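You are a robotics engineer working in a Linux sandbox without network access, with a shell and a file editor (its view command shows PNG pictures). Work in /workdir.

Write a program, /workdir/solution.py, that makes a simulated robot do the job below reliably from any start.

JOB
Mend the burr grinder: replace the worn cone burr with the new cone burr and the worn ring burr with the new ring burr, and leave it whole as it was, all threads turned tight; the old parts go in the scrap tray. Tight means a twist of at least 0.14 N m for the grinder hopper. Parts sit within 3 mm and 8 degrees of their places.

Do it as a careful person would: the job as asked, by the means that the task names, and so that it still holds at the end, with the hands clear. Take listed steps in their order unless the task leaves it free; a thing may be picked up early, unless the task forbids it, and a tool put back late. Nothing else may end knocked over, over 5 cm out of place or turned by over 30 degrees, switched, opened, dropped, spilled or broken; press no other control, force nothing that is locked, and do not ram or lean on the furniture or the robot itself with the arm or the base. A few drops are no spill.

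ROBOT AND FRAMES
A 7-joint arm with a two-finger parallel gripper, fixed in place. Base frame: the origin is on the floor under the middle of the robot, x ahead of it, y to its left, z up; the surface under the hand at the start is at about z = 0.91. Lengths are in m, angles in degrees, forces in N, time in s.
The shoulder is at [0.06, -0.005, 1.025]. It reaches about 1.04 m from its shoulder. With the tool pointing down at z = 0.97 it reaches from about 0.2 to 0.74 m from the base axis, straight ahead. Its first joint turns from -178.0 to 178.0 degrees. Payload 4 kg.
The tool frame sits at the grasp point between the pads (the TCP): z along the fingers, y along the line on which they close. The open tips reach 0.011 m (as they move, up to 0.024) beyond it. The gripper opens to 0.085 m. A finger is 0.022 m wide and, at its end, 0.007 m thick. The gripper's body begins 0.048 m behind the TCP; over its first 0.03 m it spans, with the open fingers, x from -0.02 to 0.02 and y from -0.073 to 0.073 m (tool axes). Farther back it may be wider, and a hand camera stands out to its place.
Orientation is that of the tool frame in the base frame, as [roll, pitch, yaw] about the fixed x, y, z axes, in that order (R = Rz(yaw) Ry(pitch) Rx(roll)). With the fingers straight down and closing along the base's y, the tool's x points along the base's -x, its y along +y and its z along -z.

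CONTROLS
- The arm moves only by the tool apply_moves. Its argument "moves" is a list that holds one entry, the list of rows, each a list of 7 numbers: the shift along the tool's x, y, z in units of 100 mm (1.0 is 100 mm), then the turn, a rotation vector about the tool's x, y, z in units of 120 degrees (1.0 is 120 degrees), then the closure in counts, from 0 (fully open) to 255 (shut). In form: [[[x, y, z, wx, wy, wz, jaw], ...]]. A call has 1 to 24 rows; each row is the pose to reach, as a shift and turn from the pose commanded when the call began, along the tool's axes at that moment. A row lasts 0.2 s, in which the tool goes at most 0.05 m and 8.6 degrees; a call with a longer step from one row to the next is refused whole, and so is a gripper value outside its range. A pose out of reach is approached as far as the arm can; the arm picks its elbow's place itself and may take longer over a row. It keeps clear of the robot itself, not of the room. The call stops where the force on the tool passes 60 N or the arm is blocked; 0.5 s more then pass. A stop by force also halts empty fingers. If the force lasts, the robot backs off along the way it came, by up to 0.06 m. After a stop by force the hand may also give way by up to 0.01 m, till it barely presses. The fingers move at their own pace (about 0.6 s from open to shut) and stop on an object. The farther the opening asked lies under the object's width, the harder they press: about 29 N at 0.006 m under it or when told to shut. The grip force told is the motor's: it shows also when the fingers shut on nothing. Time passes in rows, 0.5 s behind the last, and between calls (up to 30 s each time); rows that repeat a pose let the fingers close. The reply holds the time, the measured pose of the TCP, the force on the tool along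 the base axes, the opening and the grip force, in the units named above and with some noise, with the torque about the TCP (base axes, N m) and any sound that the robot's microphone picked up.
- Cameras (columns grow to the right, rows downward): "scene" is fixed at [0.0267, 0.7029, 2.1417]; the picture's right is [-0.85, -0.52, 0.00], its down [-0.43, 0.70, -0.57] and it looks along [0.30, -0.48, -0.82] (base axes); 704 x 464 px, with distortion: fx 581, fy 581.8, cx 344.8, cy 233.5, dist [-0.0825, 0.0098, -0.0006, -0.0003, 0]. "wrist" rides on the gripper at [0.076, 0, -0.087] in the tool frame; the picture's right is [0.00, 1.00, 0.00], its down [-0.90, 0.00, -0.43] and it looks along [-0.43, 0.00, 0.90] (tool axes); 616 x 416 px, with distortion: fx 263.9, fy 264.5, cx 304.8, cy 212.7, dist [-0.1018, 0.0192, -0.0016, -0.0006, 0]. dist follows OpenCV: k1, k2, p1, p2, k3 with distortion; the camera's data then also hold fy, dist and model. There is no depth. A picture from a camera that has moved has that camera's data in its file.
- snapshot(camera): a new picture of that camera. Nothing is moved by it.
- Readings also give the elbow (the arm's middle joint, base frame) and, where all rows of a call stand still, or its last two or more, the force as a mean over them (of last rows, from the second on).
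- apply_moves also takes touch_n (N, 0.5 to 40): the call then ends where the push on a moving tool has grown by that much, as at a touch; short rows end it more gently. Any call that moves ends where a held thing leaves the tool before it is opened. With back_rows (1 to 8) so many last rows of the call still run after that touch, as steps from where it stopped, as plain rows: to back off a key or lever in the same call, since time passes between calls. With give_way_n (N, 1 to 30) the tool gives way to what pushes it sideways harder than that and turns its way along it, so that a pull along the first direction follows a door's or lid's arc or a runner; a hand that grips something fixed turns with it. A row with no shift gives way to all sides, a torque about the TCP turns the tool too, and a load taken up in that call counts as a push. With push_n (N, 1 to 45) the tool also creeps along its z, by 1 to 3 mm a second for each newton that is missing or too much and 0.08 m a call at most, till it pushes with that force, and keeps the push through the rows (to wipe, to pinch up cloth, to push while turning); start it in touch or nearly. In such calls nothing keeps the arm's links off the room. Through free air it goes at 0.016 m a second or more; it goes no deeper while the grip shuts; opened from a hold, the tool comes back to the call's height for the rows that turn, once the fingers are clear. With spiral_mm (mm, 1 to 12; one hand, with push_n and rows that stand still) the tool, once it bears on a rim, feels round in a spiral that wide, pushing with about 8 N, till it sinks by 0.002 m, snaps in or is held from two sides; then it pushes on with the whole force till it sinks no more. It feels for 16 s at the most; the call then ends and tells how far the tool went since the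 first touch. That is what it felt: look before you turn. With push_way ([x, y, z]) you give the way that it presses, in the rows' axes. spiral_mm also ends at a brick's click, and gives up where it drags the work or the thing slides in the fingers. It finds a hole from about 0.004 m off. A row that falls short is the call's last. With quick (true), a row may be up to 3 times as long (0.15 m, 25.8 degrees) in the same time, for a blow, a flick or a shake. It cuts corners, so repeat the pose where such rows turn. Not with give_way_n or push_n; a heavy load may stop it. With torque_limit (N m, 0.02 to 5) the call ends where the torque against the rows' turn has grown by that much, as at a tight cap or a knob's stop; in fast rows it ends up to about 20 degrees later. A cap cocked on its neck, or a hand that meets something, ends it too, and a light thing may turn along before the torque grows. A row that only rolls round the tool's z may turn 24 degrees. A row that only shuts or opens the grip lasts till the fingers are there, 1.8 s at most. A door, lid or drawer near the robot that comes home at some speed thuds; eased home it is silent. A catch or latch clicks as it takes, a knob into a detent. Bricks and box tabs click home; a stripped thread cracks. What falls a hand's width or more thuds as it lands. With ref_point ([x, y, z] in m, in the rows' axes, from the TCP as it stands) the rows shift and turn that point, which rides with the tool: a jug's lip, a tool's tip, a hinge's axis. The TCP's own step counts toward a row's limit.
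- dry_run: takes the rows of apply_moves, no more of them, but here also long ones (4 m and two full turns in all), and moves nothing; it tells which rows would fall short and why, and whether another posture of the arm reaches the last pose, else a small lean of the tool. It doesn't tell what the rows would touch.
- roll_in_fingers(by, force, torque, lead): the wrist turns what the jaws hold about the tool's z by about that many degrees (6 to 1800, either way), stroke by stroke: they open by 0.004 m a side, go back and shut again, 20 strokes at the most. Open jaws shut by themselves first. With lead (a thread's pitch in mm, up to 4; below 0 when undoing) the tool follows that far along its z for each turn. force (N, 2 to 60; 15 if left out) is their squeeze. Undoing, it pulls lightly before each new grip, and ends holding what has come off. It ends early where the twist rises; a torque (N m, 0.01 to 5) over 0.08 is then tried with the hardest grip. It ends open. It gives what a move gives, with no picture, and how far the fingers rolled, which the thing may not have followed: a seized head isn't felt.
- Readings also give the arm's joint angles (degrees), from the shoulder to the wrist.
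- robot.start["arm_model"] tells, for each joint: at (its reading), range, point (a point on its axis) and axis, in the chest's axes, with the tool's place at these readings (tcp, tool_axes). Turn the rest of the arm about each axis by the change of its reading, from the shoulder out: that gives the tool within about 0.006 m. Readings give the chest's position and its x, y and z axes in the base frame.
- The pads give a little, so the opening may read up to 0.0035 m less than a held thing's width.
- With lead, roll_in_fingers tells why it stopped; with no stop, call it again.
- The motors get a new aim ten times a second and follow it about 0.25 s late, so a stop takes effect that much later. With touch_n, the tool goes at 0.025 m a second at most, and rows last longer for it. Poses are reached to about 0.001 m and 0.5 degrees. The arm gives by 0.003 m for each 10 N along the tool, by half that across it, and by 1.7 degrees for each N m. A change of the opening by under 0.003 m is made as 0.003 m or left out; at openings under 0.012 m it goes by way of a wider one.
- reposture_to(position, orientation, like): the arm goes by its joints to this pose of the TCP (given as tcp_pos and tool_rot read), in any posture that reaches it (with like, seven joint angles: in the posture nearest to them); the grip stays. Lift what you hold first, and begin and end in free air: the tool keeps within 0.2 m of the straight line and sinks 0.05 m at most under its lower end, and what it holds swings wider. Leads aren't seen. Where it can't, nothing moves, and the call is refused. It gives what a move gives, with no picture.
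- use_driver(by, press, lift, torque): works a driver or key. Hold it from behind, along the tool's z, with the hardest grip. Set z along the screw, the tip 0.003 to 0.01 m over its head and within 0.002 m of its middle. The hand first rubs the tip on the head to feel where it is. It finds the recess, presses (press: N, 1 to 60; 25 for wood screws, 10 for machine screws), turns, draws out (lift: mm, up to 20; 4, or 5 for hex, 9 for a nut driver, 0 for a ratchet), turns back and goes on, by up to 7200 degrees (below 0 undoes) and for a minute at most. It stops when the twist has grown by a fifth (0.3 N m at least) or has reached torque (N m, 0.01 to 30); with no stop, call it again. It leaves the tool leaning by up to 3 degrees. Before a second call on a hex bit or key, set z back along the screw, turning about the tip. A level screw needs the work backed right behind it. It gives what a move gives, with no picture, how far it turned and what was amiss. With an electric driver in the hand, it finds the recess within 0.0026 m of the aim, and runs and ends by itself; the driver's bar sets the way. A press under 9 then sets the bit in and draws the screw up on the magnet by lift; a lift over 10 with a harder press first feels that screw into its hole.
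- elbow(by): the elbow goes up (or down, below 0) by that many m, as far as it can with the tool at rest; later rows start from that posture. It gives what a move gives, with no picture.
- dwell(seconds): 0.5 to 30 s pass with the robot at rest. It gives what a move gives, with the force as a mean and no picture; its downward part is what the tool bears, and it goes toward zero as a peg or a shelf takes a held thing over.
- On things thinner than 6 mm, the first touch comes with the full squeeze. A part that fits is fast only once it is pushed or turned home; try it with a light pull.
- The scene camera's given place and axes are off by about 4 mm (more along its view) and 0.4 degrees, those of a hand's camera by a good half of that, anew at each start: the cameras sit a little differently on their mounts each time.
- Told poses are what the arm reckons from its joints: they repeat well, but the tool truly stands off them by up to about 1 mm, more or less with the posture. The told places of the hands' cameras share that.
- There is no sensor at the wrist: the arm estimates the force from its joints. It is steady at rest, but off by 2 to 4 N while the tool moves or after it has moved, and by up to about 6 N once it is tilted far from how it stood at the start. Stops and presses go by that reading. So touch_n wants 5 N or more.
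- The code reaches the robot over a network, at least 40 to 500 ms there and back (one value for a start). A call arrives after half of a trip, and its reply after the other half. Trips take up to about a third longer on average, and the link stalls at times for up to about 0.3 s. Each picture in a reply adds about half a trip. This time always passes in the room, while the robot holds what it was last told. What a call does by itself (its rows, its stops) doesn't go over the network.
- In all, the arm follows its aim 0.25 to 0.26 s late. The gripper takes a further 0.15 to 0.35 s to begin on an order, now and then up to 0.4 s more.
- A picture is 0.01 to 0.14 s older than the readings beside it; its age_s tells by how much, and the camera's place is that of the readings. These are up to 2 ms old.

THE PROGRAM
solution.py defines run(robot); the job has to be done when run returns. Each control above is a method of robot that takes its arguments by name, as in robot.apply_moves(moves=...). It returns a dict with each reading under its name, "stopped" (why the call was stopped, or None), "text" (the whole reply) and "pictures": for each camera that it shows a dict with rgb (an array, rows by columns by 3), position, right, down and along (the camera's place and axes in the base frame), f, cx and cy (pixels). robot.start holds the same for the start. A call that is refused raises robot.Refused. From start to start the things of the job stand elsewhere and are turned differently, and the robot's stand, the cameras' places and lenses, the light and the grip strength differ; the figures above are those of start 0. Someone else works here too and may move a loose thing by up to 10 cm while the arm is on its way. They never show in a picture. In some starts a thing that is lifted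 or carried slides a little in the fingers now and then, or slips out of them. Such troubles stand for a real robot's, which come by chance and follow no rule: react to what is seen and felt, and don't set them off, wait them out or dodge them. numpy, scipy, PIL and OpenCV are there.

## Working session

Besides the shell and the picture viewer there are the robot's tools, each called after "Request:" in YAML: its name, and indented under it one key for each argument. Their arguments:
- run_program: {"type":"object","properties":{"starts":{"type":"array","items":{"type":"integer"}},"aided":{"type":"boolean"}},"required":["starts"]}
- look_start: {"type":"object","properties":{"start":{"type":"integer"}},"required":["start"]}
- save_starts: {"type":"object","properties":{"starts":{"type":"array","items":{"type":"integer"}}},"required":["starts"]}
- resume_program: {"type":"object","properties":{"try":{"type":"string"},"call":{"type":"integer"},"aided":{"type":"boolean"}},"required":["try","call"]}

Start 0 reads:
clock: 0.0
tcp_pos: [0.4762, -0.1445, 1.1291]
tool_rot: [-180.0, 0.0, 180.0]
contact_force: [0.0, 0.0, 0.0]
ft_torque: [0.0, 0.0, 0.0]
grip_width: 0.0851
finger_force: 0.1
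joint angles: [-3.3, 17.9, 24.0, 70.9, -7.2, 92.7, -154.1]
elbow: [0.191, -0.0132, 1.424]
chest position: [-0.0001, -0.0001, 1.0249]
chest axes: [[1.0, 0.0, 0.0], [0.0, 1.0, 0.0], [0.0, 0.0, 1.0]]
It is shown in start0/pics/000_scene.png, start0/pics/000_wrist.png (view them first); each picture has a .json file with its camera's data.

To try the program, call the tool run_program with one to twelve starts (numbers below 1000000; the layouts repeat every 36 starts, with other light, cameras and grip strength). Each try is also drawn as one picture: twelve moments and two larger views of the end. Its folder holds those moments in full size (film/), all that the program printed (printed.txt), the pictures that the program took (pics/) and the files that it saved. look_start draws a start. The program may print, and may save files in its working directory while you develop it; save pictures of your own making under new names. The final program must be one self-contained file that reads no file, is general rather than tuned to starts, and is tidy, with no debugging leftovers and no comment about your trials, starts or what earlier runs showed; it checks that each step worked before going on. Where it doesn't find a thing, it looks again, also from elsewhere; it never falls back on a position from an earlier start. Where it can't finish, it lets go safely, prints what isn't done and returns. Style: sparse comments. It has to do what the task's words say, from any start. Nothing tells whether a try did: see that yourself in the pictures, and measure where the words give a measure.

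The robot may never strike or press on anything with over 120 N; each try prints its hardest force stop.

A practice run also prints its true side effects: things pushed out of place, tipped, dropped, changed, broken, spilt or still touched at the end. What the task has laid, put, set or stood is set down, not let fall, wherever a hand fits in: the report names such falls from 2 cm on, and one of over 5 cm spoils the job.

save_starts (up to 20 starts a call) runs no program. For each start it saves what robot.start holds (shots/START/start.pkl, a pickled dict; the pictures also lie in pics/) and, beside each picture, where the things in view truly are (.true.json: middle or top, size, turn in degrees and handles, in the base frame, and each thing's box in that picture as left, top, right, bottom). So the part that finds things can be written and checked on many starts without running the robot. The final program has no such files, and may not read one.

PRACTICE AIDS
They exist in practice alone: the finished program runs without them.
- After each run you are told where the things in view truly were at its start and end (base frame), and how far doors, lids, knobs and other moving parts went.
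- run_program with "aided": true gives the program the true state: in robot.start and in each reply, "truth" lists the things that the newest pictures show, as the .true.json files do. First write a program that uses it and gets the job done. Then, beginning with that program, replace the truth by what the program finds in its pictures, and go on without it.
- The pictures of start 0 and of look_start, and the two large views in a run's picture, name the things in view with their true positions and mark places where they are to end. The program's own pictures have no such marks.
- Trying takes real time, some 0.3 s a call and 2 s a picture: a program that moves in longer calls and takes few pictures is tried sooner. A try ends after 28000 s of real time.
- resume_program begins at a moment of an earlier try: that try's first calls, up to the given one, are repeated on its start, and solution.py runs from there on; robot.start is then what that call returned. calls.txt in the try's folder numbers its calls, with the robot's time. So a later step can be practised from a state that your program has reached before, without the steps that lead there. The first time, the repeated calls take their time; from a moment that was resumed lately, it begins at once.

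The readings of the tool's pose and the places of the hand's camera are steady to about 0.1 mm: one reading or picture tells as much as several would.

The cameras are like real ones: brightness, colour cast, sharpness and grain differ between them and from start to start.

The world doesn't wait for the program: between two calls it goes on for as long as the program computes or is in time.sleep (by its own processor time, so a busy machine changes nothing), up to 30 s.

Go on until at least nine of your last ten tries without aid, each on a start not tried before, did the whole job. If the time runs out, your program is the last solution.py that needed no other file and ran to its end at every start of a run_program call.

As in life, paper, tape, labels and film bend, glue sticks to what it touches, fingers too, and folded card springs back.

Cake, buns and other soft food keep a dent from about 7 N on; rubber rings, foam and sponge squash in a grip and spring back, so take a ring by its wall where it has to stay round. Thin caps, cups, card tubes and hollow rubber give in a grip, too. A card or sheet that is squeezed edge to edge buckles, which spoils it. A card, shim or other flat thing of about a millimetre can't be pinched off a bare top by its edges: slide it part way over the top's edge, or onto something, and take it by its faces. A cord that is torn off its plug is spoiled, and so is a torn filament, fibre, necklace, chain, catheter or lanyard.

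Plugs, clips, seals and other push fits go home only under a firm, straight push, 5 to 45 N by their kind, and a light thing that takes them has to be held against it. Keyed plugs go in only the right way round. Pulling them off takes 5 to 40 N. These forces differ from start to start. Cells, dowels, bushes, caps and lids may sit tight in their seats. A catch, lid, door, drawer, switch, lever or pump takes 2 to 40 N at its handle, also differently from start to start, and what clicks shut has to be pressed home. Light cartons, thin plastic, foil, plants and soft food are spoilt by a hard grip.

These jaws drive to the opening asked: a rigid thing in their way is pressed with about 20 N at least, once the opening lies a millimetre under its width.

```bash
cd /workdir; ls -laR . | head -50; cat start0/pics/*.json; nproc; free -g; python3 -c "import cv2, scipy, numpy; print(cv2.__version__, scipy.__version__, numpy.__version__)"
```

```text
.:
total 16
drwxr-xr-x  4 agent agent 4096 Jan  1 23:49 .
drwxr-xr-x 22 root  root  4096 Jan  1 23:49 ..
drwxr-xr-x  2 agent agent 4096 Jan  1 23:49 pics
drwxr-xr-x  3 agent agent 4096 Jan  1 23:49 start0

./pics:
total 8
drwxr-xr-x 2 agent agent 4096 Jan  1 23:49 .
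drwxr-xr-x 4 agent agent 4096 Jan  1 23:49 ..

./start0:
total 12
drwxr-xr-x 3 agent agent 4096 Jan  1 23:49 .
drwxr-xr-x 4 agent agent 4096 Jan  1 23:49 ..
drwxr-xr-x 2 agent agent 4096 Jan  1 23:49 pics

./start0/pics:
total 808
drwxr-xr-x 2 agent agent   4096 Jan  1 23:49 .
drwxr-xr-x 3 agent agent   4096 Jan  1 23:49 ..
-rw-r--r-- 1 agent agent    279 Jan  1  1970 000_scene.json
-rw-r--r-- 1 agent agent 454742 Jan  1  1970 000_scene.png
-rw-r--r-- 1 agent agent    277 Jan  1  1970 000_wrist.json
-rw-r--r-- 1 agent agent 348201 Jan  1  1970 000_wrist.png
{"position": [0.0267, 0.7029, 2.1417], "right": [-0.8529, -0.5221, 0.0], "down": [-0.4296, 0.7018, -0.5682], "along": [0.2966, -0.4846, -0.8229], "f": 581.0, "cx": 344.8, "cy": 233.5, "fy": 581.8, "dist": [-0.0825, 0.0098, -0.0006, -0.0003, 0], "model": "radial", "age_s": 0.034}{"position": [0.4005, -0.1444, 1.2149], "right": [-0.0008, 1.0, -0.001], "down": [0.9026, 0.0012, 0.4306], "along": [0.4306, -0.0006, -0.9026], "f": 263.9, "cx": 304.8, "cy": 212.7, "fy": 264.5, "dist": [-0.1018, 0.0192, -0.0016, -0.0006, 0], "model": "radial", "age_s": 0.033}2
               total        used        free      shared  buff/cache   available
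Mem:               3           0           3           0           0           3
Swap:              0           0           0
4.12.0 1.16.1 2.3.5
```

View /workdir/start0/pics/000_scene.png

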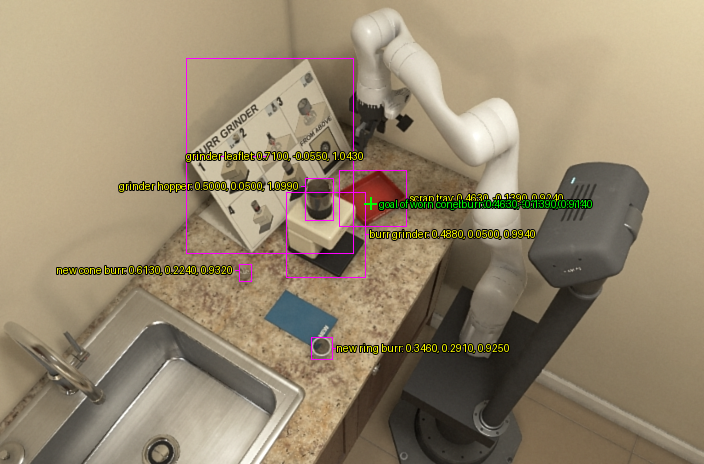

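View /workdir/start0/pics/000_wrist.png

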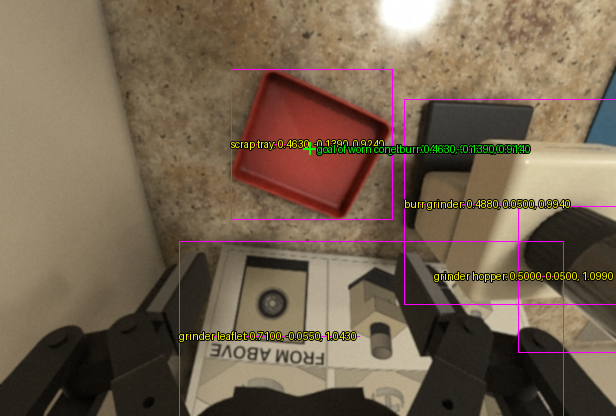

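Request:
save_starts:
  starts: [0,1,2,3,4,5,6,7,8,9,10,11,12,13,14,15,16,17,18,19]

```text
shots/0: start.pkl, pics/000_scene.true.json, pics/000_wrist.true.json
shots/1: start.pkl, pics/000_scene.true.json, pics/000_wrist.true.json
shots/2: start.pkl, pics/000_scene.true.json, pics/000_wrist.true.json
shots/3: start.pkl, pics/000_scene.true.json, pics/000_wrist.true.json
shots/4: start.pkl, pics/000_scene.true.json, pics/000_wrist.true.json
shots/5: start.pkl, pics/000_scene.true.json, pics/000_wrist.true.json
shots/6: start.pkl, pics/000_scene.true.json, pics/000_wrist.true.json
shots/7: start.pkl, pics/000_scene.true.json, pics/000_wrist.true.json
shots/8: start.pkl, pics/000_scene.true.json, pics/000_wrist.true.json
shots/9: start.pkl, pics/000_scene.true.json, pics/000_wrist.true.json
shots/10: start.pkl, pics/000_scene.true.json, pics/000_wrist.true.json
shots/11: start.pkl, pics/000_scene.true.json, pics/000_wrist.true.json
shots/12: start.pkl, pics/000_scene.true.json, pics/000_wrist.true.json
shots/13: start.pkl, pics/000_scene.true.json, pics/000_wrist.true.json
shots/14: start.pkl, pics/000_scene.true.json, pics/000_wrist.true.json
shots/15: start.pkl, pics/000_scene.true.json, pics/000_wrist.true.json
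shots/16: start.pkl, pics/000_scene.true.json, pics/000_wrist.true.json
shots/17: start.pkl, pics/000_scene.true.json, pics/000_wrist.true.json
shots/18: start.pkl, pics/000_scene.true.json, pics/000_wrist.true.json
shots/19: start.pkl, pics/000_scene.true.json, pics/000_wrist.true.json
```

Request:
save_starts:
  starts: [20,21,22,23,24,25,26,27,28,29,30,31,32,33,34,35]

```text
shots/20: start.pkl, pics/000_scene.true.json, pics/000_wrist.true.json
shots/21: start.pkl, pics/000_scene.true.json, pics/000_wrist.true.json
shots/22: start.pkl, pics/000_scene.true.json, pics/000_wrist.true.json
shots/23: start.pkl, pics/000_scene.true.json, pics/000_wrist.true.json
shots/24: start.pkl, pics/000_scene.true.json, pics/000_wrist.true.json
shots/25: start.pkl, pics/000_scene.true.json, pics/000_wrist.true.json
shots/26: start.pkl, pics/000_scene.true.json, pics/000_wrist.true.json
shots/27: start.pkl, pics/000_scene.true.json, pics/000_wrist.true.json
shots/28: start.pkl, pics/000_scene.true.json, pics/000_wrist.true.json
shots/29: start.pkl, pics/000_scene.true.json, pics/000_wrist.true.json
shots/30: start.pkl, pics/000_scene.true.json, pics/000_wrist.true.json
shots/31: start.pkl, pics/000_scene.true.json, pics/000_wrist.true.json
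shots/32: start.pkl, pics/000_scene.true.json, pics/000_wrist.true.json
shots/33: start.pkl, pics/000_scene.true.json, pics/000_wrist.true.json
shots/34: start.pkl, pics/000_scene.true.json, pics/000_wrist.true.json
shots/35: start.pkl, pics/000_scene.true.json, pics/000_wrist.true.json
```

```bash
cd /workdir; ls -R shots/0; cat shots/0/pics/*.true.json; python3 -c "
import pickle
d=pickle.load(open('shots/0/start.pkl','rb'))
for k,v in d.items():
    if k=='pictures':
        for c,p in v.items():
            print(c,{a:(b if a!='rgb' else b.shape) for a,b in p.items()})
    else: print(k,':',v)
"
```

```text
shots/0:
pics
start.pkl

shots/0/pics:
000_scene.json
000_scene.png
000_scene.true.json
000_wrist.json
000_wrist.png
000_wrist.true.json
{"time_s": 0.0, "things": [{"name": "new cone burr", "centre": [0.613, 0.224, 0.932], "size": [0.024, 0.028, 0.044], "yaw": 148.0, "tilt": 0, "foot_top_z": [0.91, 0.954], "box": [239, 264, 251, 281]}, {"name": "new ring burr", "centre": [0.346, 0.291, 0.925], "size": [0.051, 0.044, 0.026], "yaw": -118.0, "tilt": 7, "foot_top_z": [0.91, 0.941], "box": [311, 337, 332, 359]}, {"name": "grinder hopper", "centre": [0.5, 0.05, 1.099], "size": [0.059, 0.059, 0.078], "yaw": -90.0, "tilt": 0, "foot_top_z": [1.06, 1.138], "box": [305, 178, 333, 220]}, {"name": "scrap tray", "top": [0.463, -0.139, 0.914], "size": [0.134, 0.114], "yaw": -113.0}, {"name": "scrap tray", "centre": [0.463, -0.139, 0.924], "size": [0.14, 0.12, 0.028], "yaw": -113.0, "tilt": 0, "foot_top_z": [0.91, 0.938], "box": [339, 170, 406, 226]}, {"name": "burr grinder", "centre": [0.488, 0.05, 0.994], "size": [0.124, 0.155, 0.168], "yaw": -90.0, "tilt": 0, "foot_top_z": [0.91, 1.078], "box": [286, 192, 365, 277]}, {"name": "grinder leaflet", "centre": [0.71, -0.055, 1.043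], "size": [0.42, 0.193, 0.265], "yaw": -96.0, "tilt": 0, "foot_top_z": [0.91, 1.175], "box": [186, 58, 353, 253]}]}{"time_s": 0.0, "things": [{"name": "new cone burr", "centre": [0.613, 0.224, 0.932], "size": [0.024, 0.028, 0.044], "yaw": 148.0, "tilt": 0, "foot_top_z": [0.91, 0.954]}, {"name": "new ring burr", "centre": [0.346, 0.291, 0.925], "size": [0.051, 0.044, 0.026], "yaw": -118.0, "tilt": 7, "foot_top_z": [0.91, 0.941]}, {"name": "grinder hopper", "centre": [0.5, 0.05, 1.099], "size": [0.059, 0.059, 0.078], "yaw": -90.0, "tilt": 0, "foot_top_z": [1.06, 1.138], "box": [518, 206, 624, 352]}, {"name": "scrap tray", "top": [0.463, -0.139, 0.914], "size": [0.134, 0.114], "yaw": -113.0}, {"name": "scrap tray", "centre": [0.463, -0.139, 0.924], "size": [0.14, 0.12, 0.028], "yaw": -113.0, "tilt": 0, "foot_top_z": [0.91, 0.938], "box": [231, 69, 392, 219]}, {"name": "burr grinder", "centre": [0.488, 0.05, 0.994], "size": [0.124, 0.155, 0.168], "yaw": -90.0, "tilt": 0, "foot_top_z": [0.91, 1.078], "box": [404, 99, 622, 304]}, {"name": "grinder leaflet", "centre": [0.71, -0.055, 1.043], "size": [0.42, 0.193, 0.265], "yaw": -96.0, "tilt": 0, "foot_top_z": [0.91, 1.175], "box": [179, 241, 563, 437]}]}stopped : None
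text : clock: 0.0
tcp_pos: [0.4762, -0.1445, 1.1291]
tool_rot: [-180.0, 0.0, 180.0]
contact_force: [0.0, 0.0, 0.0]
ft_torque: [0.0, 0.0, 0.0]
grip_width: 0.0851
finger_force: 0.1
joint angles: [-3.3, 17.9, 24.0, 70.9, -7.2, 92.7, -154.1]
elbow: [0.191, -0.0132, 1.424]
chest position: [-0.0001, -0.0001, 1.0249]
chest axes: [[1.0, 0.0, 0.0], [0.0, 1.0, 0.0], [0.0, 0.0, 1.0]]
clock : 0.0
tcp_pos : [0.4762, -0.1445, 1.1291]
tool_rot : [-180.0, 0.0, 180.0]
contact_force : [0.0, 0.0, 0.0]
ft_torque : [0.0, 0.0, 0.0]
grip_width : 0.0851
finger_force : 0.1
joint angles : [-3.3, 17.9, 24.0, 70.9, -7.2, 92.7, -154.1]
elbow : [0.191, -0.0132, 1.424]
chest position : [-0.0001, -0.0001, 1.0249]
chest axes : [[1.0, 0.0, 0.0], [0.0, 1.0, 0.0], [0.0, 0.0, 1.0]]
scene {'position': array([0.0267, 0.7029, 2.1417]), 'right': array([-0.8529, -0.5221,  0.    ]), 'down': array([-0.4296,  0.7018, -0.5682]), 'along': array([ 0.2966, -0.4846, -0.8229]), 'f': 581.0, 'cx': 344.8, 'cy': 233.5, 'fy': 581.8, 'dist': array([-0.0825,  0.0098, -0.0006, -0.0003,  0.    ]), 'model': 'radial', 'age_s': 0.034, 'rgb': (464, 704, 3)}
wrist {'position': array([ 0.4005, -0.1444,  1.2149]), 'right': array([-8.e-04,  1.e+00, -1.e-03]), 'down': array([0.9026, 0.0012, 0.4306]), 'along': array([ 4.306e-01, -6.000e-04, -9.026e-01]), 'f': 263.9, 'cx': 304.8, 'cy': 212.7, 'fy': 264.5, 'dist': array([-0.1018,  0.0192, -0.0016, -0.0006,  0.    ]), 'model': 'radial', 'age_s': 0.033, 'rgb': (416, 616, 3)}
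arm_model : {'at': [-3.29, 17.86, 23.96, 70.87, -7.16, 92.75, -154.13], 'range': [[-175.0, 175.0], [-126.0, 126.0], [-175.0, 175.0], [2.0, 145.0], [-175.0, 175.0], [-117.0, 117.0], [-175.0, 175.0]], 'point': [[0.06, 0.0, -0.1284], [0.0597, -0.0054, 0.0], [0.1237, -0.0154, 0.2002], [0.1909, -0.0135, 0.3997], [0.3811, -0.0986, 0.4087], [0.4763, -0.1447, 0.4137], [0.4763, -0.1445, 0.2463]], 'axis': [[0.0, 0.0, 1.0], [0.0573, 0.9984, 0.0], [-0.3062, 0.0176, -0.9518], [0.4383, 0.8902, -0.1246], [-0.8987, 0.4359, -0.0472], [0.4364, 0.8997, -0.0001], [0.0007, -0.0003, 1.0]], 'slides': [False, False, False, False, False, False, False], 'tcp': [0.4762, -0.1444, 0.1042], 'tool_axes': [[-1.0, 0.0001, 0.0007], [0.0001, 1.0, 0.0003], [-0.0007, 0.0003, -1.0]]}
```

```bash
cd /workdir; cat > summ.py <<'E'
import pickle, json, numpy as np, cv2
for s in range(36):
    d=pickle.load(open(f'shots/{s}/start.pkl','rb'))
    t=json.load(open(f'shots/{s}/pics/000_scene.true.json'))['things']
    print(s, d['tcp_pos'], d['tool_rot'], np.round(d['pictures']['scene']['position'],2), d['pictures']['scene']['f'], d['pictures']['scene']['rgb'].shape, d['pictures']['wrist']['f'], d['pictures']['wrist']['rgb'].shape)
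    for x in t:
        if 'centre' in x: print('    ',x['name'],x['centre'],x['size'],x['yaw'],x['tilt'],x['foot_top_z'])
ims=[cv2.imread(f'shots/{s}/pics/000_scene.png') for s in range(36)]
import os
os.makedirs('v',exist_ok=True)
for k in range(6):
    a=[cv2.resize(i,(704,464)) for i in ims[k*6:k*6+6]]
    cv2.imwrite(f'v/sc{k}.png',np.vstack([np.hstack(a[0:2]),np.hstack(a[2:4]),np.hstack(a[4:6])]))
E
python3 summ.py | head -130
```

```text
0 [0.4762, -0.1445, 1.1291] [-180.0, 0.0, 180.0] [0.03 0.7  2.14] 581.0 (464, 704, 3) 263.9 (416, 616, 3)
     new cone burr [0.613, 0.224, 0.932] [0.024, 0.028, 0.044] 148.0 0 [0.91, 0.954]
     new ring burr [0.346, 0.291, 0.925] [0.051, 0.044, 0.026] -118.0 7 [0.91, 0.941]
     grinder hopper [0.5, 0.05, 1.099] [0.059, 0.059, 0.078] -90.0 0 [1.06, 1.138]
     scrap tray [0.463, -0.139, 0.924] [0.14, 0.12, 0.028] -113.0 0 [0.91, 0.938]
     burr grinder [0.488, 0.05, 0.994] [0.124, 0.155, 0.168] -90.0 0 [0.91, 1.078]
     grinder leaflet [0.71, -0.055, 1.043] [0.42, 0.193, 0.265] -96.0 0 [0.91, 1.175]
1 [0.4982, 0.0174, 1.1296] [-180.0, 0.1, -180.0] [0.05 0.51 1.73] 513.6 (464, 704, 3) 263.9 (416, 616, 3)
     new cone burr [0.333, 0.17, 0.934] [0.024, 0.028, 0.044] -159.0 12 [0.909, 0.96]
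     new ring burr [0.482, 0.133, 0.926] [0.051, 0.044, 0.026] 124.0 8 [0.91, 0.943]
     grinder hopper [0.45, 0.0, 1.099] [0.059, 0.059, 0.078] -90.0 0 [1.06, 1.138]
     worn cone burr [0.45, 0.0, 1.082] [0.024, 0.028, 0.044] -90.0 0 [1.06, 1.104]
     worn ring burr [0.45, 0.0, 1.073] [0.051, 0.044, 0.026] -90.0 0 [1.06, 1.086]
     burr grinder [0.438, 0.0, 0.994] [0.124, 0.155, 0.168] -90.0 0 [0.91, 1.078]
     grinder leaflet [0.645, -0.062, 1.043] [0.42, 0.193, 0.265] -85.0 0 [0.91, 1.175]
     spares pad [0.425, 0.187, 0.912] [0.09, 0.15, 0.004] -106.0 0 [0.91, 0.914]
     scrap tray [0.376, -0.171, 0.924] [0.14, 0.12, 0.028] -100.0 0 [0.91, 0.938]
2 [0.4924, -0.0807, 1.1291] [-180.0, 0.0, 180.0] [-0.08  0.71  1.69] 487.7 (464, 704, 3) 263.9 (416, 616, 3)
     new cone burr [0.472, 0.378, 0.932] [0.024, 0.028, 0.044] -70.0 0 [0.91, 0.954]
     new ring burr [0.26, 0.302, 0.923] [0.051, 0.044, 0.026] -85.0 0 [0.91, 0.936]
     grinder hopper [0.45, 0.1, 1.099] [0.059, 0.059, 0.078] -90.0 0 [1.06, 1.138]
     burr grinder [0.438, 0.1, 0.994] [0.124, 0.155, 0.168] -90.0 0 [0.91, 1.078]
     scrap tray [0.398, -0.137, 0.924] [0.14, 0.12, 0.028] -115.0 0 [0.91, 0.938]
     grinder leaflet [0.659, 0.122, 1.043] [0.42, 0.193, 0.265] -87.0 0 [0.91, 1.175]
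3 [0.4853, -0.1131, 1.1297] [180.0, 0.1, 179.9] [0.19 0.72 1.79] 483.2 (464, 704, 3) 263.9 (416, 616, 3)
     new cone burr [0.387, 0.207, 0.932] [0.024, 0.028, 0.044] 44.0 0 [0.91, 0.954]
     new ring burr [0.499, 0.385, 0.923] [0.051, 0.044, 0.026] -135.0 0 [0.91, 0.936]
     grinder hopper [0.55, 0.1, 1.099] [0.059, 0.059, 0.078] -90.0 0 [1.06, 1.138]
     scrap tray [0.506, -0.104, 0.924] [0.14, 0.12, 0.028] -76.0 0 [0.91, 0.938]
     burr grinder [0.538, 0.1, 0.994] [0.124, 0.155, 0.168] -90.0 0 [0.91, 1.078]
     grinder leaflet [0.756, -0.016, 1.043] [0.42, 0.193, 0.265] -94.0 0 [0.91, 1.175]
4 [0.3698, 0.0446, 1.1292] [-180.0, 0.1, 180.0] [0.05 0.65 1.55] 329.7 (464, 704, 3) 263.9 (416, 616, 3)
     new cone burr [0.576, 0.251, 0.932] [0.024, 0.028, 0.044] -96.0 0 [0.91, 0.954]
     new ring burr [0.245, 0.192, 0.923] [0.051, 0.044, 0.026] -78.0 0 [0.91, 0.936]
     grinder hopper [0.45, 0.05, 1.099] [0.059, 0.059, 0.078] -90.0 0 [1.06, 1.138]
     burr grinder [0.438, 0.05, 0.994] [0.124, 0.155, 0.168] -90.0 0 [0.91, 1.078]
     spares pad [0.38, 0.25, 0.912] [0.09, 0.15, 0.004] -90.0 0 [0.91, 0.914]
     scrap tray [0.404, -0.176, 0.924] [0.14, 0.12, 0.028] -83.0 0 [0.91, 0.938]
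     grinder leaflet [0.66, -0.025, 1.043] [0.42, 0.193, 0.265] -85.0 0 [0.91, 1.175]
5 [0.3713, 0.0318, 1.1293] [180.0, 0.0, -180.0] [0.24 0.59 1.74] 537.6 (464, 704, 3) 263.9 (416, 616, 3)
     new cone burr [0.584, 0.17, 0.932] [0.024, 0.028, 0.044] -156.0 0 [0.91, 0.954]
     new ring burr [0.681, 0.254, 0.923] [0.051, 0.044, 0.026] -118.0 0 [0.91, 0.936]
     grinder hopper [0.6, 0.05, 1.099] [0.059, 0.059, 0.078] -90.0 0 [1.06, 1.138]
     burr grinder [0.588, 0.05, 0.994] [0.124, 0.155, 0.168] -90.0 0 [0.91, 1.078]
     scrap tray [0.503, -0.149, 0.924] [0.14, 0.12, 0.028] -105.0 0 [0.91, 0.938]
     spares pad [0.53, 0.25, 0.912] [0.09, 0.15, 0.004] -90.0 0 [0.91, 0.914]
6 [0.3276, 0.1588, 1.1295] [180.0, 0.0, 180.0] [-0.53  0.39  1.73] 538.4 (464, 704, 3) 263.9 (416, 616, 3)
     new cone burr [0.106, 0.382, 0.932] [0.024, 0.028, 0.044] 170.0 0 [0.91, 0.954]
     new ring burr [0.073, 0.627, 0.923] [0.051, 0.044, 0.026] -159.0 0 [0.91, 0.936]
     grinder hopper [0.318, 0.46, 1.099] [0.059, 0.059, 0.078] -45.0 0 [1.06, 1.138]
     scrap tray [0.428, 0.338, 0.924] [0.14, 0.12, 0.028] -58.0 0 [0.91, 0.938]
     burr grinder [0.309, 0.451, 0.994] [0.124, 0.155, 0.168] -45.0 0 [0.91, 1.078]
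7 [0.4895, -0.0951, 1.1292] [-179.9, -0.1, -179.9] [-0.14  0.59  1.74] 532.5 (464, 704, 3) 263.9 (416, 616, 3)
     new cone burr [0.292, 0.247, 0.935] [0.024, 0.028, 0.044] 108.0 18 [0.908, 0.961]
     new ring burr [0.469, 0.334, 0.923] [0.051, 0.044, 0.026] -35.0 0 [0.91, 0.936]
     grinder hopper [0.45, 0.1, 1.099] [0.059, 0.059, 0.078] -90.0 0 [1.06, 1.138]
     scrap tray [0.439, -0.111, 0.924] [0.14, 0.12, 0.028] -88.0 0 [0.91, 0.938]
     burr grinder [0.438, 0.1, 0.994] [0.124, 0.155, 0.168] -90.0 0 [0.91, 1.078]
     grinder leaflet [0.649, 0.155, 1.043] [0.42, 0.193, 0.265] -86.0 0 [0.91, 1.175]
8 [0.3721, -0.0349, 1.1294] [180.0, 0.1, 180.0] [ 0.22 -0.5   1.71] 410.5 (464, 704, 3) 263.9 (416, 616, 3)
     new cone burr [0.634, -0.205, 0.932] [0.024, 0.028, 0.044] -27.0 0 [0.91, 0.954]
     new ring burr [0.275, -0.042, 0.923] [0.051, 0.044, 0.026] -152.0 0 [0.91, 0.936]
     grinder hopper [0.354, -0.283, 1.099] [0.059, 0.059, 0.078] -135.0 0 [1.06, 1.138]
     worn cone burr [0.354, -0.283, 1.082] [0.024, 0.028, 0.044] -135.0 0 [1.06, 1.104]
     worn ring burr [0.354, -0.283, 1.073] [0.051, 0.044, 0.026] -135.0 0 [1.06, 1.086]
     spares pad [0.445, -0.092, 0.912] [0.09, 0.15, 0.004] -135.0 0 [0.91, 0.914]
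     burr grinder [0.345, -0.274, 0.994] [0.124, 0.155, 0.168] -135.0 0 [0.91, 1.078]
     grinder leaflet [0.476, -0.429, 1.043] [0.42, 0.193, 0.265] -135.0 0 [0.91, 1.175]
     scrap tray [0.148, -0.332, 0.924] [0.14, 0.12, 0.028] -144.0 0 [0.91, 0.938]
9 [0.3698, 0.0429, 1.1292] [180.0, 0.0, -180.0] [0.08 0.08 2.  ] 523.3 (464, 704, 3) 263.9 (416, 616, 3)
     new cone burr [0.468, -0.282, 0.932] [0.024, 0.028, 0.044] 80.0 0 [0.91, 0.954]
     new ring burr [0.273, -0.164, 0.923] [0.051, 0.044, 0.026] 165.0 0 [0.91, 0.936]
     grinder hopper [0.283, -0.354, 1.099] [0.059, 0.059, 0.078] -135.0 0 [1.06, 1.138]
     worn cone burr [0.283, -0.354, 1.082] [0.024, 0.028, 0.044] -135.0 0 [1.06, 1.104]
     worn ring burr [0.283, -0.354, 1.073] [0.051, 0.044, 0.026] -135.0 0 [1.06, 1.086]
     spares pad [0.375, -0.163, 0.912] [0.09, 0.15, 0.004] -135.0 0 [0.91, 0.914]
     burr grinder [0.274, -0.345, 0.994] [0.124, 0.155, 0.168] -135.0 0 [0.91, 1.078]
10 [0.4887, 0.089, 1.1292] [180.0, 0.0, 180.0] [0.28 0.84 1.34] 484.1 (464, 704, 3) 263.9 (416, 616, 3)
     new cone burr [0.464, 0.237, 0.936] [0.024, 0.028, 0.044] -145.0 0 [0.914, 0.958]
     new ring burr [0.608, 0.24, 0.923] [0.051, 0.044, 0.026] -13.0 0 [0.91, 0.936]
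     grinder hopper [0.55, 0.1, 1.099] [0.059, 0.059, 0.078] -90.0 0 [1.06, 1.138]
     burr grinder [0.538, 0.1, 0.994] [0.124, 0.155, 0.168] -90.0 0 [0.91, 1.078]
     scrap tray [0.538, -0.059, 0.924] [0.14, 0.12, 0.028] -96.0 0 [0.91, 0.938]
     spares pad [0.462, 0.259, 0.912] [0.09, 0.15, 0.004] -118.0 0 [0.91, 0.914]
     grinder leaflet [0.78, 0.073, 1.043] [0.42, 0.193, 0.265] -91.0 0 [0.91, 1.175]
11 [0.4846, -0.1169, 1.1291] [-180.0, 0.0, -180.0] [ 0.05 -0.04  2.01] 581.0 (464, 704, 3) 263.9 (416, 616, 3)
     new cone burr [0.497, -0.333, 0.932] [0.024, 0.028, 0.044] 21.0 0 [0.91, 0.954]
     new ring burr [0.344, -0.147, 0.927] [0.051, 0.044, 0.026] -6.0 0 [0.914, 0.94]
     grinder hopper [0.354, -0.354, 1.099] [0.059, 0.059, 0.078] -135.0 0 [1.06, 1.138]
     worn cone burr [0.354, -0.354, 1.082] [0.024, 0.028, 0.044] -135.0 0 [1.06, 1.104]
     worn ring burr [0.354, -0.354, 1.073] [0.051, 0.044, 0.026] -135.0 0 [1.06, 1.086]
     spares pad [0.387, -0.177, 0.912] [0.09, 0.15, 0.004] -134.0 0 [0.91, 0.914]
     burr grinder [0.345, -0.345, 0.994] [0.124, 0.155, 0.168] -135.0 0 [0.91, 1.078]Traceback (most recent call last):
  File "/workdir/summ.py", line 7, in <module>
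    if 'centre' in x: print('    ',x['name'],x['centre'],x['size'],x['yaw'],x['tilt'],x['foot_top_z'])
                                                         ~^^^^^^^^
KeyError: 'size'
```

View /workdir/v/sc0.png

```text
The path /workdir/v/sc0.png does not exist. Please provide a valid path.
```

```bash
cd /workdir; sed -i "s/x\['name'\],x\['centre'\],x\['size'\],x\['yaw'\],x\['tilt'\],x\['foot_top_z'\]/x['name'],x['centre'],x.get('size',x),x.get('yaw'),x.get('tilt'),x.get('foot_top_z')/" summ.py; python3 summ.py > summ.txt; tail -n +100 summ.txt | cut -c1-200
```

```text
     spares pad [0.527, 0.147, 0.912] [0.09, 0.15, 0.004] -114.0 0 [0.91, 0.914]
     scrap tray [0.46, -0.224, 0.924] [0.14, 0.12, 0.028] -79.0 0 [0.91, 0.938]
     grinder leaflet [0.772, -0.035, 1.043] [0.42, 0.193, 0.265] -94.0 0 [0.91, 1.175]
13 [0.3727, 0.0139, 1.1291] [-180.0, -0.1, 180.0] [0.16 0.54 1.81] 506.5 (464, 704, 3) 263.9 (416, 616, 3)
     new cone burr [0.547, 0.219, 0.932] [0.024, 0.028, 0.044] 137.0 0 [0.91, 0.954]
     new ring burr [0.355, 0.198, 0.927] [0.051, 0.044, 0.026] 56.0 0 [0.914, 0.94]
     grinder hopper [0.5, 0.0, 1.099] [0.059, 0.059, 0.078] -90.0 0 [1.06, 1.138]
     burr grinder [0.488, 0.0, 0.994] [0.124, 0.155, 0.168] -90.0 0 [0.91, 1.078]
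     spares pad [0.368, 0.196, 0.912] [0.09, 0.15, 0.004] -75.0 0 [0.91, 0.914]
     grinder leaflet [0.693, 0.016, 1.043] [0.42, 0.193, 0.265] -94.0 0 [0.91, 1.175]
     scrap tray [0.481, -0.239, 0.924] [0.14, 0.12, 0.028] -114.0 0 [0.91, 0.938]
14 [0.4858, -0.1123, 1.1292] [-180.0, 0.0, 180.0] [-0.05  0.55  1.73] 581.0 (464, 704, 3) 263.9 (416, 616, 3)
     new cone burr [0.515, 0.241, 0.932] [0.024, 0.028, 0.044] -74.0 0 [0.91, 0.954]
     new ring burr [0.575, 0.329, 0.923] [0.051, 0.044, 0.026] -76.0 0 [0.91, 0.936]
     grinder hopper [0.45, 0.1, 1.099] [0.059, 0.059, 0.078] -90.0 0 [1.06, 1.138]
     scrap tray [0.467, -0.113, 0.924] [0.14, 0.12, 0.028] -112.0 0 [0.91, 0.938]
     burr grinder [0.438, 0.1, 0.994] [0.124, 0.155, 0.168] -90.0 0 [0.91, 1.078]
     grinder leaflet [0.683, 0.046, 1.043] [0.42, 0.193, 0.265] -90.0 0 [0.91, 1.175]
15 [0.4907, 0.0775, 1.129] [180.0, -0.1, -180.0] [-0.33  0.37  1.67] 514.1 (464, 704, 3) 263.9 (416, 616, 3)
     new cone burr [0.297, 0.366, 0.932] [0.024, 0.028, 0.044] -167.0 0 [0.91, 0.954]
     new ring burr [0.222, 0.275, 0.923] [0.051, 0.044, 0.026] 50.0 0 [0.91, 0.936]
     grinder hopper [0.424, 0.354, 1.099] [0.059, 0.059, 0.078] -45.0 0 [1.06, 1.138]
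     scrap tray [0.455, 0.151, 0.924] [0.14, 0.12, 0.028] -36.0 0 [0.91, 0.938]
     burr grinder [0.415, 0.345, 0.994] [0.124, 0.155, 0.168] -45.0 0 [0.91, 1.078]
     grinder leaflet [0.552, 0.504, 1.043] [0.42, 0.193, 0.265] -42.0 0 [0.91, 1.175]
16 [0.4876, -0.105, 1.1296] [180.0, 0.1, 180.0] [-0.21  0.56  1.62] 537.9 (464, 704, 3) 263.9 (416, 616, 3)
     new cone burr [0.324, 0.22, 0.935] [0.024, 0.028, 0.044] -105.0 14 [0.909, 0.96]
     new ring burr [0.444, 0.29, 0.926] [0.051, 0.044, 0.026] 31.0 8 [0.909, 0.943]
     grinder hopper [0.45, 0.1, 1.099] [0.059, 0.059, 0.078] -90.0 0 [1.06, 1.138]
     grinder leaflet [0.635, -0.004, 1.043] [0.42, 0.193, 0.265] -89.0 0 [0.91, 1.175]
     scrap tray [0.394, -0.107, 0.924] [0.14, 0.12, 0.028] -95.0 0 [0.91, 0.938]
     burr grinder [0.438, 0.1, 0.994] [0.124, 0.155, 0.168] -90.0 0 [0.91, 1.078]
     spares pad [0.407, 0.234, 0.912] [0.09, 0.15, 0.004] -89.0 0 [0.91, 0.914]
17 [0.3735, 0.0024, 1.1295] [-180.0, 0.1, 180.0] [0.14 0.41 1.85] 544.8 (464, 704, 3) 263.9 (416, 616, 3)
     new cone burr [0.581, 0.135, 0.932] [0.024, 0.028, 0.044] 61.0 0 [0.91, 0.954]
     new ring burr [0.335, 0.116, 0.923] [0.051, 0.044, 0.026] -157.0 0 [0.91, 0.936]
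     grinder hopper [0.5, 0.0, 1.099] [0.059, 0.059, 0.078] -90.0 0 [1.06, 1.138]
     worn cone burr [0.5, 0.0, 1.082] [0.024, 0.028, 0.044] -90.0 0 [1.06, 1.104]
     burr grinder [0.488, 0.0, 0.994] [0.124, 0.155, 0.168] -90.0 0 [0.91, 1.078]
     scrap tray [0.435, -0.18, 0.924] [0.14, 0.12, 0.028] -97.0 0 [0.91, 0.938]
     spares pad [0.43, 0.2, 0.912] [0.09, 0.15, 0.004] -90.0 0 [0.91, 0.914]
     grinder leaflet [0.727, -0.125, 1.043] [0.42, 0.193, 0.265] -92.0 0 [0.91, 1.175]
18 [0.4803, -0.1316, 1.1292] [180.0, 0.0, -180.0] [-0.17  0.74  2.1 ] 581.0 (464, 704, 3) 263.9 (416, 616, 3)
     new cone burr [0.259, 0.163, 0.932] [0.024, 0.028, 0.044] 61.0 0 [0.91, 0.954]
     new ring burr [0.468, 0.338, 0.923] [0.051, 0.044, 0.026] 98.0 0 [0.91, 0.936]
     grinder hopper [0.45, 0.05, 1.099] [0.059, 0.059, 0.078] -90.0 0 [1.06, 1.138]
     scrap tray [0.4, -0.127, 0.924] [0.14, 0.12, 0.028] -70.0 0 [0.91, 0.938]
     burr grinder [0.438, 0.05, 0.994] [0.124, 0.155, 0.168] -90.0 0 [0.91, 1.078]
     grinder leaflet [0.657, 0.085, 1.043] [0.42, 0.193, 0.265] -83.0 0 [0.91, 1.175]
19 [0.4982, 0.0226, 1.1295] [180.0, 0.1, 179.9] [0.11 0.83 1.39] 483.9 (464, 704, 3) 263.9 (416, 616, 3)
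     new cone burr [0.252, 0.14, 0.934] [0.024, 0.028, 0.044] -60.0 13 [0.909, 0.96]
     new ring burr [0.356, 0.223, 0.923] [0.051, 0.044, 0.026] 98.0 0 [0.91, 0.936]
     grinder hopper [0.45, 0.0, 1.099] [0.059, 0.059, 0.078] -90.0 0 [1.06, 1.138]
     worn cone burr [0.45, 0.0, 1.082] [0.024, 0.028, 0.044] -90.0 0 [1.06, 1.104]
     worn ring burr [0.45, 0.0, 1.073] [0.051, 0.044, 0.026] -90.0 0 [1.06, 1.086]
     burr grinder [0.438, 0.0, 0.994] [0.124, 0.155, 0.168] -90.0 0 [0.91, 1.078]
     grinder leaflet [0.64, -0.102, 1.043] [0.42, 0.193, 0.265] -92.0 0 [0.91, 1.175]
     spares pad [0.337, 0.13, 0.912] [0.09, 0.15, 0.004] -93.0 0 [0.91, 0.914]
     scrap tray [0.436, -0.206, 0.924] [0.14, 0.12, 0.028] -79.0 0 [0.91, 0.938]
20 [0.4929, 0.0682, 1.1293] [-180.0, 0.0, 180.0] [0.26 0.65 1.74] 525.0 (464, 704, 3) 263.9 (416, 616, 3)
     new cone burr [0.436, 0.086, 0.932] [0.024, 0.028, 0.044] -148.0 0 [0.91, 0.954]
     new ring burr [0.47, 0.232, 0.927] [0.051, 0.044, 0.026] 49.0 0 [0.914, 0.94]
     grinder hopper [0.6, 0.1, 1.099] [0.059, 0.059, 0.078] -90.0 0 [1.06, 1.138]
     burr grinder [0.588, 0.1, 0.994] [0.124, 0.155, 0.168] -90.0 0 [0.91, 1.078]
     scrap tray [0.486, -0.071, 0.924] [0.14, 0.12, 0.028] -121.0 0 [0.91, 0.938]
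     spares pad [0.497, 0.276, 0.912] [0.09, 0.15, 0.004] -78.0 0 [0.91, 0.914]
     grinder leaflet [0.814, 0.119, 1.043] [0.42, 0.193, 0.265] -88.0 0 [0.91, 1.175]
21 [0.3736, -0.0153, 1.1299] [-179.6, 0.1, 179.9] [-0.04 -0.19  2.34] 581.0 (464, 704, 3) 263.9 (416, 616, 3)
     new cone burr [0.346, 0.242, 0.935] [0.024, 0.028, 0.044] -20.0 18 [0.908, 0.961]
     new ring burr [0.381, 0.075, 0.923] [0.051, 0.044, 0.026] 101.0 0 [0.91, 0.936]
     grinder hopper [0.5, -0.05, 1.099] [0.059, 0.059, 0.078] -90.0 0 [1.06, 1.138]
     worn cone burr [0.5, -0.05, 1.082] [0.024, 0.028, 0.044] -90.0 0 [1.06, 1.104]
     worn ring burr [0.5, -0.05, 1.073] [0.051, 0.044, 0.026] -90.0 0 [1.06, 1.086]
     burr grinder [0.488, -0.05, 0.994] [0.124, 0.155, 0.168] -90.0 0 [0.91, 1.078]
     spares pad [0.411, 0.181, 0.912] [0.09, 0.15, 0.004] -98.0 0 [0.91, 0.914]
     scrap tray [0.472, -0.245, 0.924] [0.14, 0.12, 0.028] -81.0 0 [0.91, 0.938]
     grinder leaflet [0.707, -0.148, 1.043] [0.42, 0.193, 0.265] -83.0 0 [0.91, 1.175]
22 [0.4901, -0.0939, 1.1293] [-180.0, 0.0, -180.0] [-0.12  1.01  1.84] 581.0 (464, 704, 3) 263.9 (416, 616, 3)
     new cone burr [0.325, 0.154, 0.932] [0.024, 0.028, 0.044] -102.0 0 [0.91, 0.954]
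     new ring burr [0.275, 0.342, 0.923] [0.051, 0.044, 0.026] -25.0 0 [0.91, 0.936]
     grinder hopper [0.45, 0.1, 1.099] [0.059, 0.059, 0.078] -90.0 0 [1.06, 1.138]
     burr grinder [0.438, 0.1, 0.994] [0.124, 0.155, 0.168] -90.0 0 [0.91, 1.078]
     scrap tray [0.356, -0.089, 0.924] [0.14, 0.12, 0.028] -62.0 0 [0.91, 0.938]
     grinder leaflet [0.641, 0.131, 1.043] [0.42, 0.193, 0.265] -93.0 0 [0.91, 1.175]
23 [0.3729, -0.0245, 1.1296] [-180.0, 0.0, -180.0] [0.18 0.68 1.6 ] 454.8 (464, 704, 3) 263.9 (416, 616, 3)
     new cone burr [0.34, 0.057, 0.932] [0.024, 0.028, 0.044] 151.0 0 [0.91, 0.954]
     new ring burr [0.359, 0.189, 0.927] [0.051, 0.044, 0.026] -121.0 0 [0.914, 0.94]
     grinder hopper [0.45, -0.05, 1.099] [0.059, 0.059, 0.078] -90.0 0 [1.06, 1.138]
     burr grinder [0.438, -0.05, 0.994] [0.124, 0.155, 0.168] -90.0 0 [0.91, 1.078]
     spares pad [0.37, 0.189, 0.912] [0.09, 0.15, 0.004] -80.0 0 [0.91, 0.914]
     scrap tray [0.427, -0.249, 0.924] [0.14, 0.12, 0.028] -88.0 0 [0.91, 0.938]
     grinder leaflet [0.655, -0.152, 1.043] [0.42, 0.193, 0.265] -96.0 0 [0.91, 1.175]
24 [0.4876, -0.106, 1.1287] [180.0, 0.0, -179.9] [-0.06  0.83  2.07] 581.0 (464, 704, 3) 263.9 (416, 616, 3)
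     new cone burr [0.328, 0.22, 0.932] [0.024, 0.028, 0.044] 31.0 0 [0.91, 0.954]
     new ring burr [0.583, 0.356, 0.923] [0.051, 0.044, 0.026] -1.0 0 [0.91, 0.936]
     grinder hopper [0.5, 0.1, 1.099] [0.059, 0.059, 0.078] -90.0 0 [1.06, 1.138]
     scrap tray [0.46, -0.085, 0.924] [0.14, 0.12, 0.028] -76.0 0 [0.91, 0.938]
     burr grinder [0.488, 0.1, 0.994] [0.124, 0.155, 0.168] -90.0 0 [0.91, 1.078]
     grinder leaflet [0.71, 0.087, 1.043] [0.42, 0.193, 0.265] -92.0 0 [0.91, 1.175]
25 [0.3701, 0.0382, 1.1299] [-179.8, -0.1, 179.8] [-0.17  0.85  1.9 ] 581.0 (464, 704, 3) 263.9 (416, 616, 3)
     new cone burr [0.27, 0.161, 0.932] [0.024, 0.028, 0.044] 62.0 0 [0.91, 0.954]
     new ring burr [0.431, 0.195, 0.927] [0.051, 0.044, 0.026] 35.0 0 [0.914, 0.94]
     grinder hopper [0.45, 0.05, 1.099] [0.059, 0.059, 0.078] -90.0 0 [1.06, 1.138]
     burr grinder [0.438, 0.05, 0.994] [0.124, 0.155, 0.168] -90.0 0 [0.91, 1.078]
     scrap tray [0.417, -0.156, 0.924] [0.14, 0.12, 0.028] -92.0 0 [0.91, 0.938]
     spares pad [0.403, 0.233, 0.912] [0.09, 0.15, 0.004] -94.0 0 [0.91, 0.914]
     grinder leaflet [0.651, 0.068, 1.043] [0.42, 0.193, 0.265] -94.0 0 [0.91, 1.175]
26 [0.3722, 0.0227, 1.1288] [180.0, 0.0, -180.0] [0.11 0.72 1.6 ] 518.5 (464, 704, 3) 263.9 (416, 616, 3)
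     new cone burr [0.514, 0.244, 0.936] [0.024, 0.028, 0.044] 138.0 0 [0.914, 0.958]
     new ring burr [0.344, 0.026, 0.923] [0.051, 0.044, 0.026] -26.0 0 [0.91, 0.936]
     grinder hopper [0.55, 0.05, 1.099] [0.059, 0.059, 0.078] -90.0 0 [1.06, 1.138]
     burr grinder [0.538, 0.05, 0.994] [0.124, 0.155, 0.168] -90.0 0 [0.91, 1.078]
     scrap tray [0.526, -0.147, 0.924] [0.14, 0.12, 0.028] -98.0 0 [0.91, 0.938]
     spares pad [0.569, 0.203, 0.912] [0.09, 0.15, 0.004] -101.0 0 [0.91, 0.914]
     grinder leaflet [0.769, -0.042, 1.043] [0.42, 0.193, 0.265] -91.0 0 [0.91, 1.175]
27 [0.4889, -0.0992, 1.129] [-179.9, -0.1, -179.9] [-0.18  0.84  2.05] 581.0 (464, 704, 3) 263.9 (416, 616, 3)
     new cone burr [0.244, 0.181, 0.932] [0.024, 0.028, 0.044] -29.0 0 [0.91, 0.954]
     new ring burr [0.527, 0.341, 0.923] [0.051, 0.044, 0.026] -139.0 0 [0.91, 0.936]
     grinder hopper [0.45, 0.1, 1.099] [0.059, 0.059, 0.078] -90.0 0 [1.06, 1.138]
     scrap tray [0.415, -0.083, 0.924] [0.14, 0.12, 0.028] -70.0 0 [0.91, 0.938]
     burr grinder [0.438, 0.1, 0.994] [0.124, 0.155, 0.168] -90.0 0 [0.91, 1.078]
     grinder leaflet [0.657, 0.042, 1.043] [0.42, 0.193, 0.265] -86.0 0 [0.91, 1.175]
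28 [0.3728, 0.0171, 1.1292] [180.0, 0.0, 180.0] [-0.32  1.29  2.  ] 581.0 (464, 704, 3) 263.9 (416, 616, 3)
     new cone burr [0.304, 0.078, 0.932] [0.024, 0.028, 0.044] 50.0 0 [0.91, 0.954]
     new ring burr [0.263, 0.27, 0.923] [0.051, 0.044, 0.026] 180.0 0 [0.91, 0.936]
     grinder hopper [0.45, 0.0, 1.099] [0.059, 0.059, 0.078] -90.0 0 [1.06, 1.138]
     burr grinder [0.438, 0.0, 0.994] [0.124, 0.155, 0.168] -90.0 0 [0.91, 1.078]
     spares pad [0.38, 0.2, 0.912] [0.09, 0.15, 0.004] -90.0 0 [0.91, 0.914]
     scrap tray [0.438, -0.18, 0.924] [0.14, 0.12, 0.028] -72.0 0 [0.91, 0.938]
     grinder leaflet [0.658, -0.025, 1.043] [0.42, 0.193, 0.265] -87.0 0 [0.91, 1.175]
29 [0.4884, 0.0895, 1.1285] [180.0, -0.1, -179.9] [-0.19  0.79  1.98] 581.0 (464, 704, 3) 263.9 (416, 616, 3)
     new cone burr [0.495, 0.232, 0.932] [0.024, 0.028, 0.044] -17.0 0 [0.91, 0.954]
     new ring burr [0.267, 0.107, 0.923] [0.051, 0.044, 0.026] -134.0 0 [0.91, 0.936]
     grinder hopper [0.451, 0.098, 1.099] [0.059, 0.059, 0.078] -72.0 0 [1.06, 1.138]
     worn cone burr [0.451, 0.098, 1.082] [0.024, 0.028, 0.044] -91.0 0 [1.06, 1.104]
     worn ring burr [0.451, 0.099, 1.073] [0.051, 0.044, 0.026] -91.0 0 [1.06, 1.086]
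     burr grinder [0.438, 0.099, 0.994] [0.124, 0.155, 0.168] -91.0 0 [0.91, 1.078]
     grinder leaflet [0.643, 0.077, 1.043] [0.42, 0.193, 0.265] -93.0 0 [0.91, 1.175]
     scrap tray [0.414, -0.077, 0.924] [0.14, 0.12, 0.028] -110.0 0 [0.91, 0.938]
     spares pad [0.38, 0.3, 0.912] [0.09, 0.15, 0.004] -90.0 0 [0.91, 0.914]
30 [0.4903, 0.081, 1.1295] [-180.0, -0.1, 179.9] [-0.22  0.53  1.64] 581.0 (464, 704, 3) 263.9 (416, 616, 3)
     new cone burr [0.493, 0.329, 0.932] [0.024, 0.028, 0.044] -87.0 0 [0.91, 0.954]
     new ring burr [0.309, 0.153, 0.923] [0.051, 0.044, 0.026] -131.0 0 [0.91, 0.936]
     grinder hopper [0.45, 0.05, 1.099] [0.059, 0.059, 0.078] -90.0 0 [1.06, 1.138]
     worn cone burr [0.45, 0.05, 1.082] [0.024, 0.028, 0.044] -90.0 0 [1.06, 1.104]
     worn ring burr [0.45, 0.05, 1.073] [0.051, 0.044, 0.026] -90.0 0 [1.06, 1.086]
     burr grinder [0.438, 0.05, 0.994] [0.124, 0.155, 0.168] -90.0 0 [0.91, 1.078]
     grinder leaflet [0.669, 0.072, 1.043] [0.42, 0.193, 0.265] -85.0 0 [0.91, 1.175]
     spares pad [0.38, 0.25, 0.912] [0.09, 0.15, 0.004] -90.0 0 [0.91, 0.914]
     scrap tray [0.392, -0.118, 0.924] [0.14, 0.12, 0.028] -85.0 0 [0.91, 0.938]
31 [0.4905, 0.0798, 1.1294] [-180.0, 0.0, 180.0] [-0.15  0.71  2.05] 581.0 (464, 704, 3) 263.9 (416, 616, 3)
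     new cone burr [0.502, 0.244, 0.932] [0.024, 0.028, 0.044] -127.0 0 [0.91, 0.954]
     new ring burr [0.515, 0.329, 0.923] [0.051, 0.044, 0.026] 64.0 0 [0.91, 0.936]
     grinder hopper [0.45, 0.05, 1.099] [0.059, 0.059, 0.078] -90.0 0 [1.06, 1.138]
     worn cone burr [0.45, 0.05, 1.082] [0.024, 0.028, 0.044] -90.0 0 [1.06, 1.104]
     worn ring burr [0.45, 0.05, 1.073] [0.051, 0.044, 0.026] -90.0 0 [1.06, 1.086]
     burr grinder [0.438, 0.05, 0.994] [0.124, 0.155, 0.168] -90.0 0 [0.91, 1.078]
     grinder leaflet [0.66, -0.046, 1.043] [0.42, 0.193, 0.265] -94.0 0 [0.91, 1.175]
     spares pad [0.38, 0.25, 0.912] [0.09, 0.15, 0.004] -90.0 0 [0.91, 0.914]
     scrap tray [0.461, -0.164, 0.924] [0.14, 0.12, 0.028] -87.0 0 [0.91, 0.938]
32 [0.3736, -0.0225, 1.1291] [-179.9, 0.0, -179.9] [0.58 0.22 1.86] 522.0 (464, 704, 3) 263.9 (416, 616, 3)
     new cone burr [0.689, -0.254, 0.932] [0.024, 0.028, 0.044] -158.0 0 [0.91, 0.954]
     new ring burr [0.461, -0.095, 0.926] [0.051, 0.044, 0.026] -2.0 6 [0.909, 0.942]
     grinder hopper [0.46, -0.318, 1.099] [0.059, 0.059, 0.078] -135.0 0 [1.06, 1.138]
     spares pad [0.552, -0.127, 0.912] [0.09, 0.15, 0.004] -135.0 0 [0.91, 0.914]
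     burr grinder [0.451, -0.309, 0.994] [0.124, 0.155, 0.168] -135.0 0 [0.91, 1.078]
33 [0.3732, 0.0122, 1.1295] [180.0, 0.0, -180.0] [0.18 0.54 1.83] 562.7 (464, 704, 3) 263.9 (416, 616, 3)
     new cone burr [0.285, 0.157, 0.932] [0.024, 0.028, 0.044] -168.0 0 [0.91, 0.954]
     new ring burr [0.578, 0.173, 0.923] [0.051, 0.044, 0.026] 121.0 0 [0.91, 0.936]
     grinder hopper [0.5, 0.0, 1.099] [0.059, 0.059, 0.078] -90.0 0 [1.06, 1.138]
     burr grinder [0.488, 0.0, 0.994] [0.124, 0.155, 0.168] -90.0 0 [0.91, 1.078]
     spares pad [0.43, 0.2, 0.912] [0.09, 0.15, 0.004] -90.0 0 [0.91, 0.914]
     scrap tray [0.523, -0.169, 0.924] [0.14, 0.12, 0.028] -84.0 0 [0.91, 0.938]
     grinder leaflet [0.731, -0.058, 1.043] [0.42, 0.193, 0.265] -91.0 0 [0.91, 1.175]
34 [0.3721, -0.0348, 1.1293] [180.0, 0.0, 180.0] [0.05 0.46 1.87] 523.1 (464, 704, 3) 263.9 (416, 616, 3)
     new cone burr [0.291, -0.011, 0.932] [0.024, 0.028, 0.044] -136.0 0 [0.91, 0.954]
     new ring burr [0.416, 0.194, 0.927] [0.051, 0.044, 0.026] -58.0 0 [0.914, 0.94]
     grinder hopper [0.5, -0.05, 1.099] [0.059, 0.059, 0.078] -90.0 0 [1.06, 1.138]
     burr grinder [0.488, -0.05, 0.994] [0.124, 0.155, 0.168] -90.0 0 [0.91, 1.078]
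     spares pad [0.471, 0.167, 0.912] [0.09, 0.15, 0.004] -92.0 0 [0.91, 0.914]
     scrap tray [0.502, -0.289, 0.924] [0.14, 0.12, 0.028] -114.0 0 [0.91, 0.938]
     grinder leaflet [0.71, -0.046, 1.043] [0.42, 0.193, 0.265] -92.0 0 [0.91, 1.175]
35 [0.4884, -0.1022, 1.1303] [-180.0, 0.2, 180.0] [0.41 0.81 1.63] 581.0 (464, 704, 3) 263.9 (416, 616, 3)
     new cone burr [0.596, -0.191, 0.932] [0.024, 0.028, 0.044] 66.0 0 [0.91, 0.954]
     new ring burr [0.476, -0.273, 0.926] [0.051, 0.044, 0.026] -72.0 8 [0.91, 0.943]
     grinder hopper [0.389, -0.389, 1.099] [0.059, 0.059, 0.078] -135.0 0 [1.06, 1.138]
     spares pad [0.433, -0.209, 0.912] [0.09, 0.15, 0.004] -116.0 0 [0.91, 0.914]
     burr grinder [0.38, -0.38, 0.994] [0.124, 0.155, 0.168] -135.0 0 [0.91, 1.078]
     grinder leaflet [0.533, -0.519, 1.043] [0.42, 0.193, 0.265] -140.0 0 [0.91, 1.175]
```

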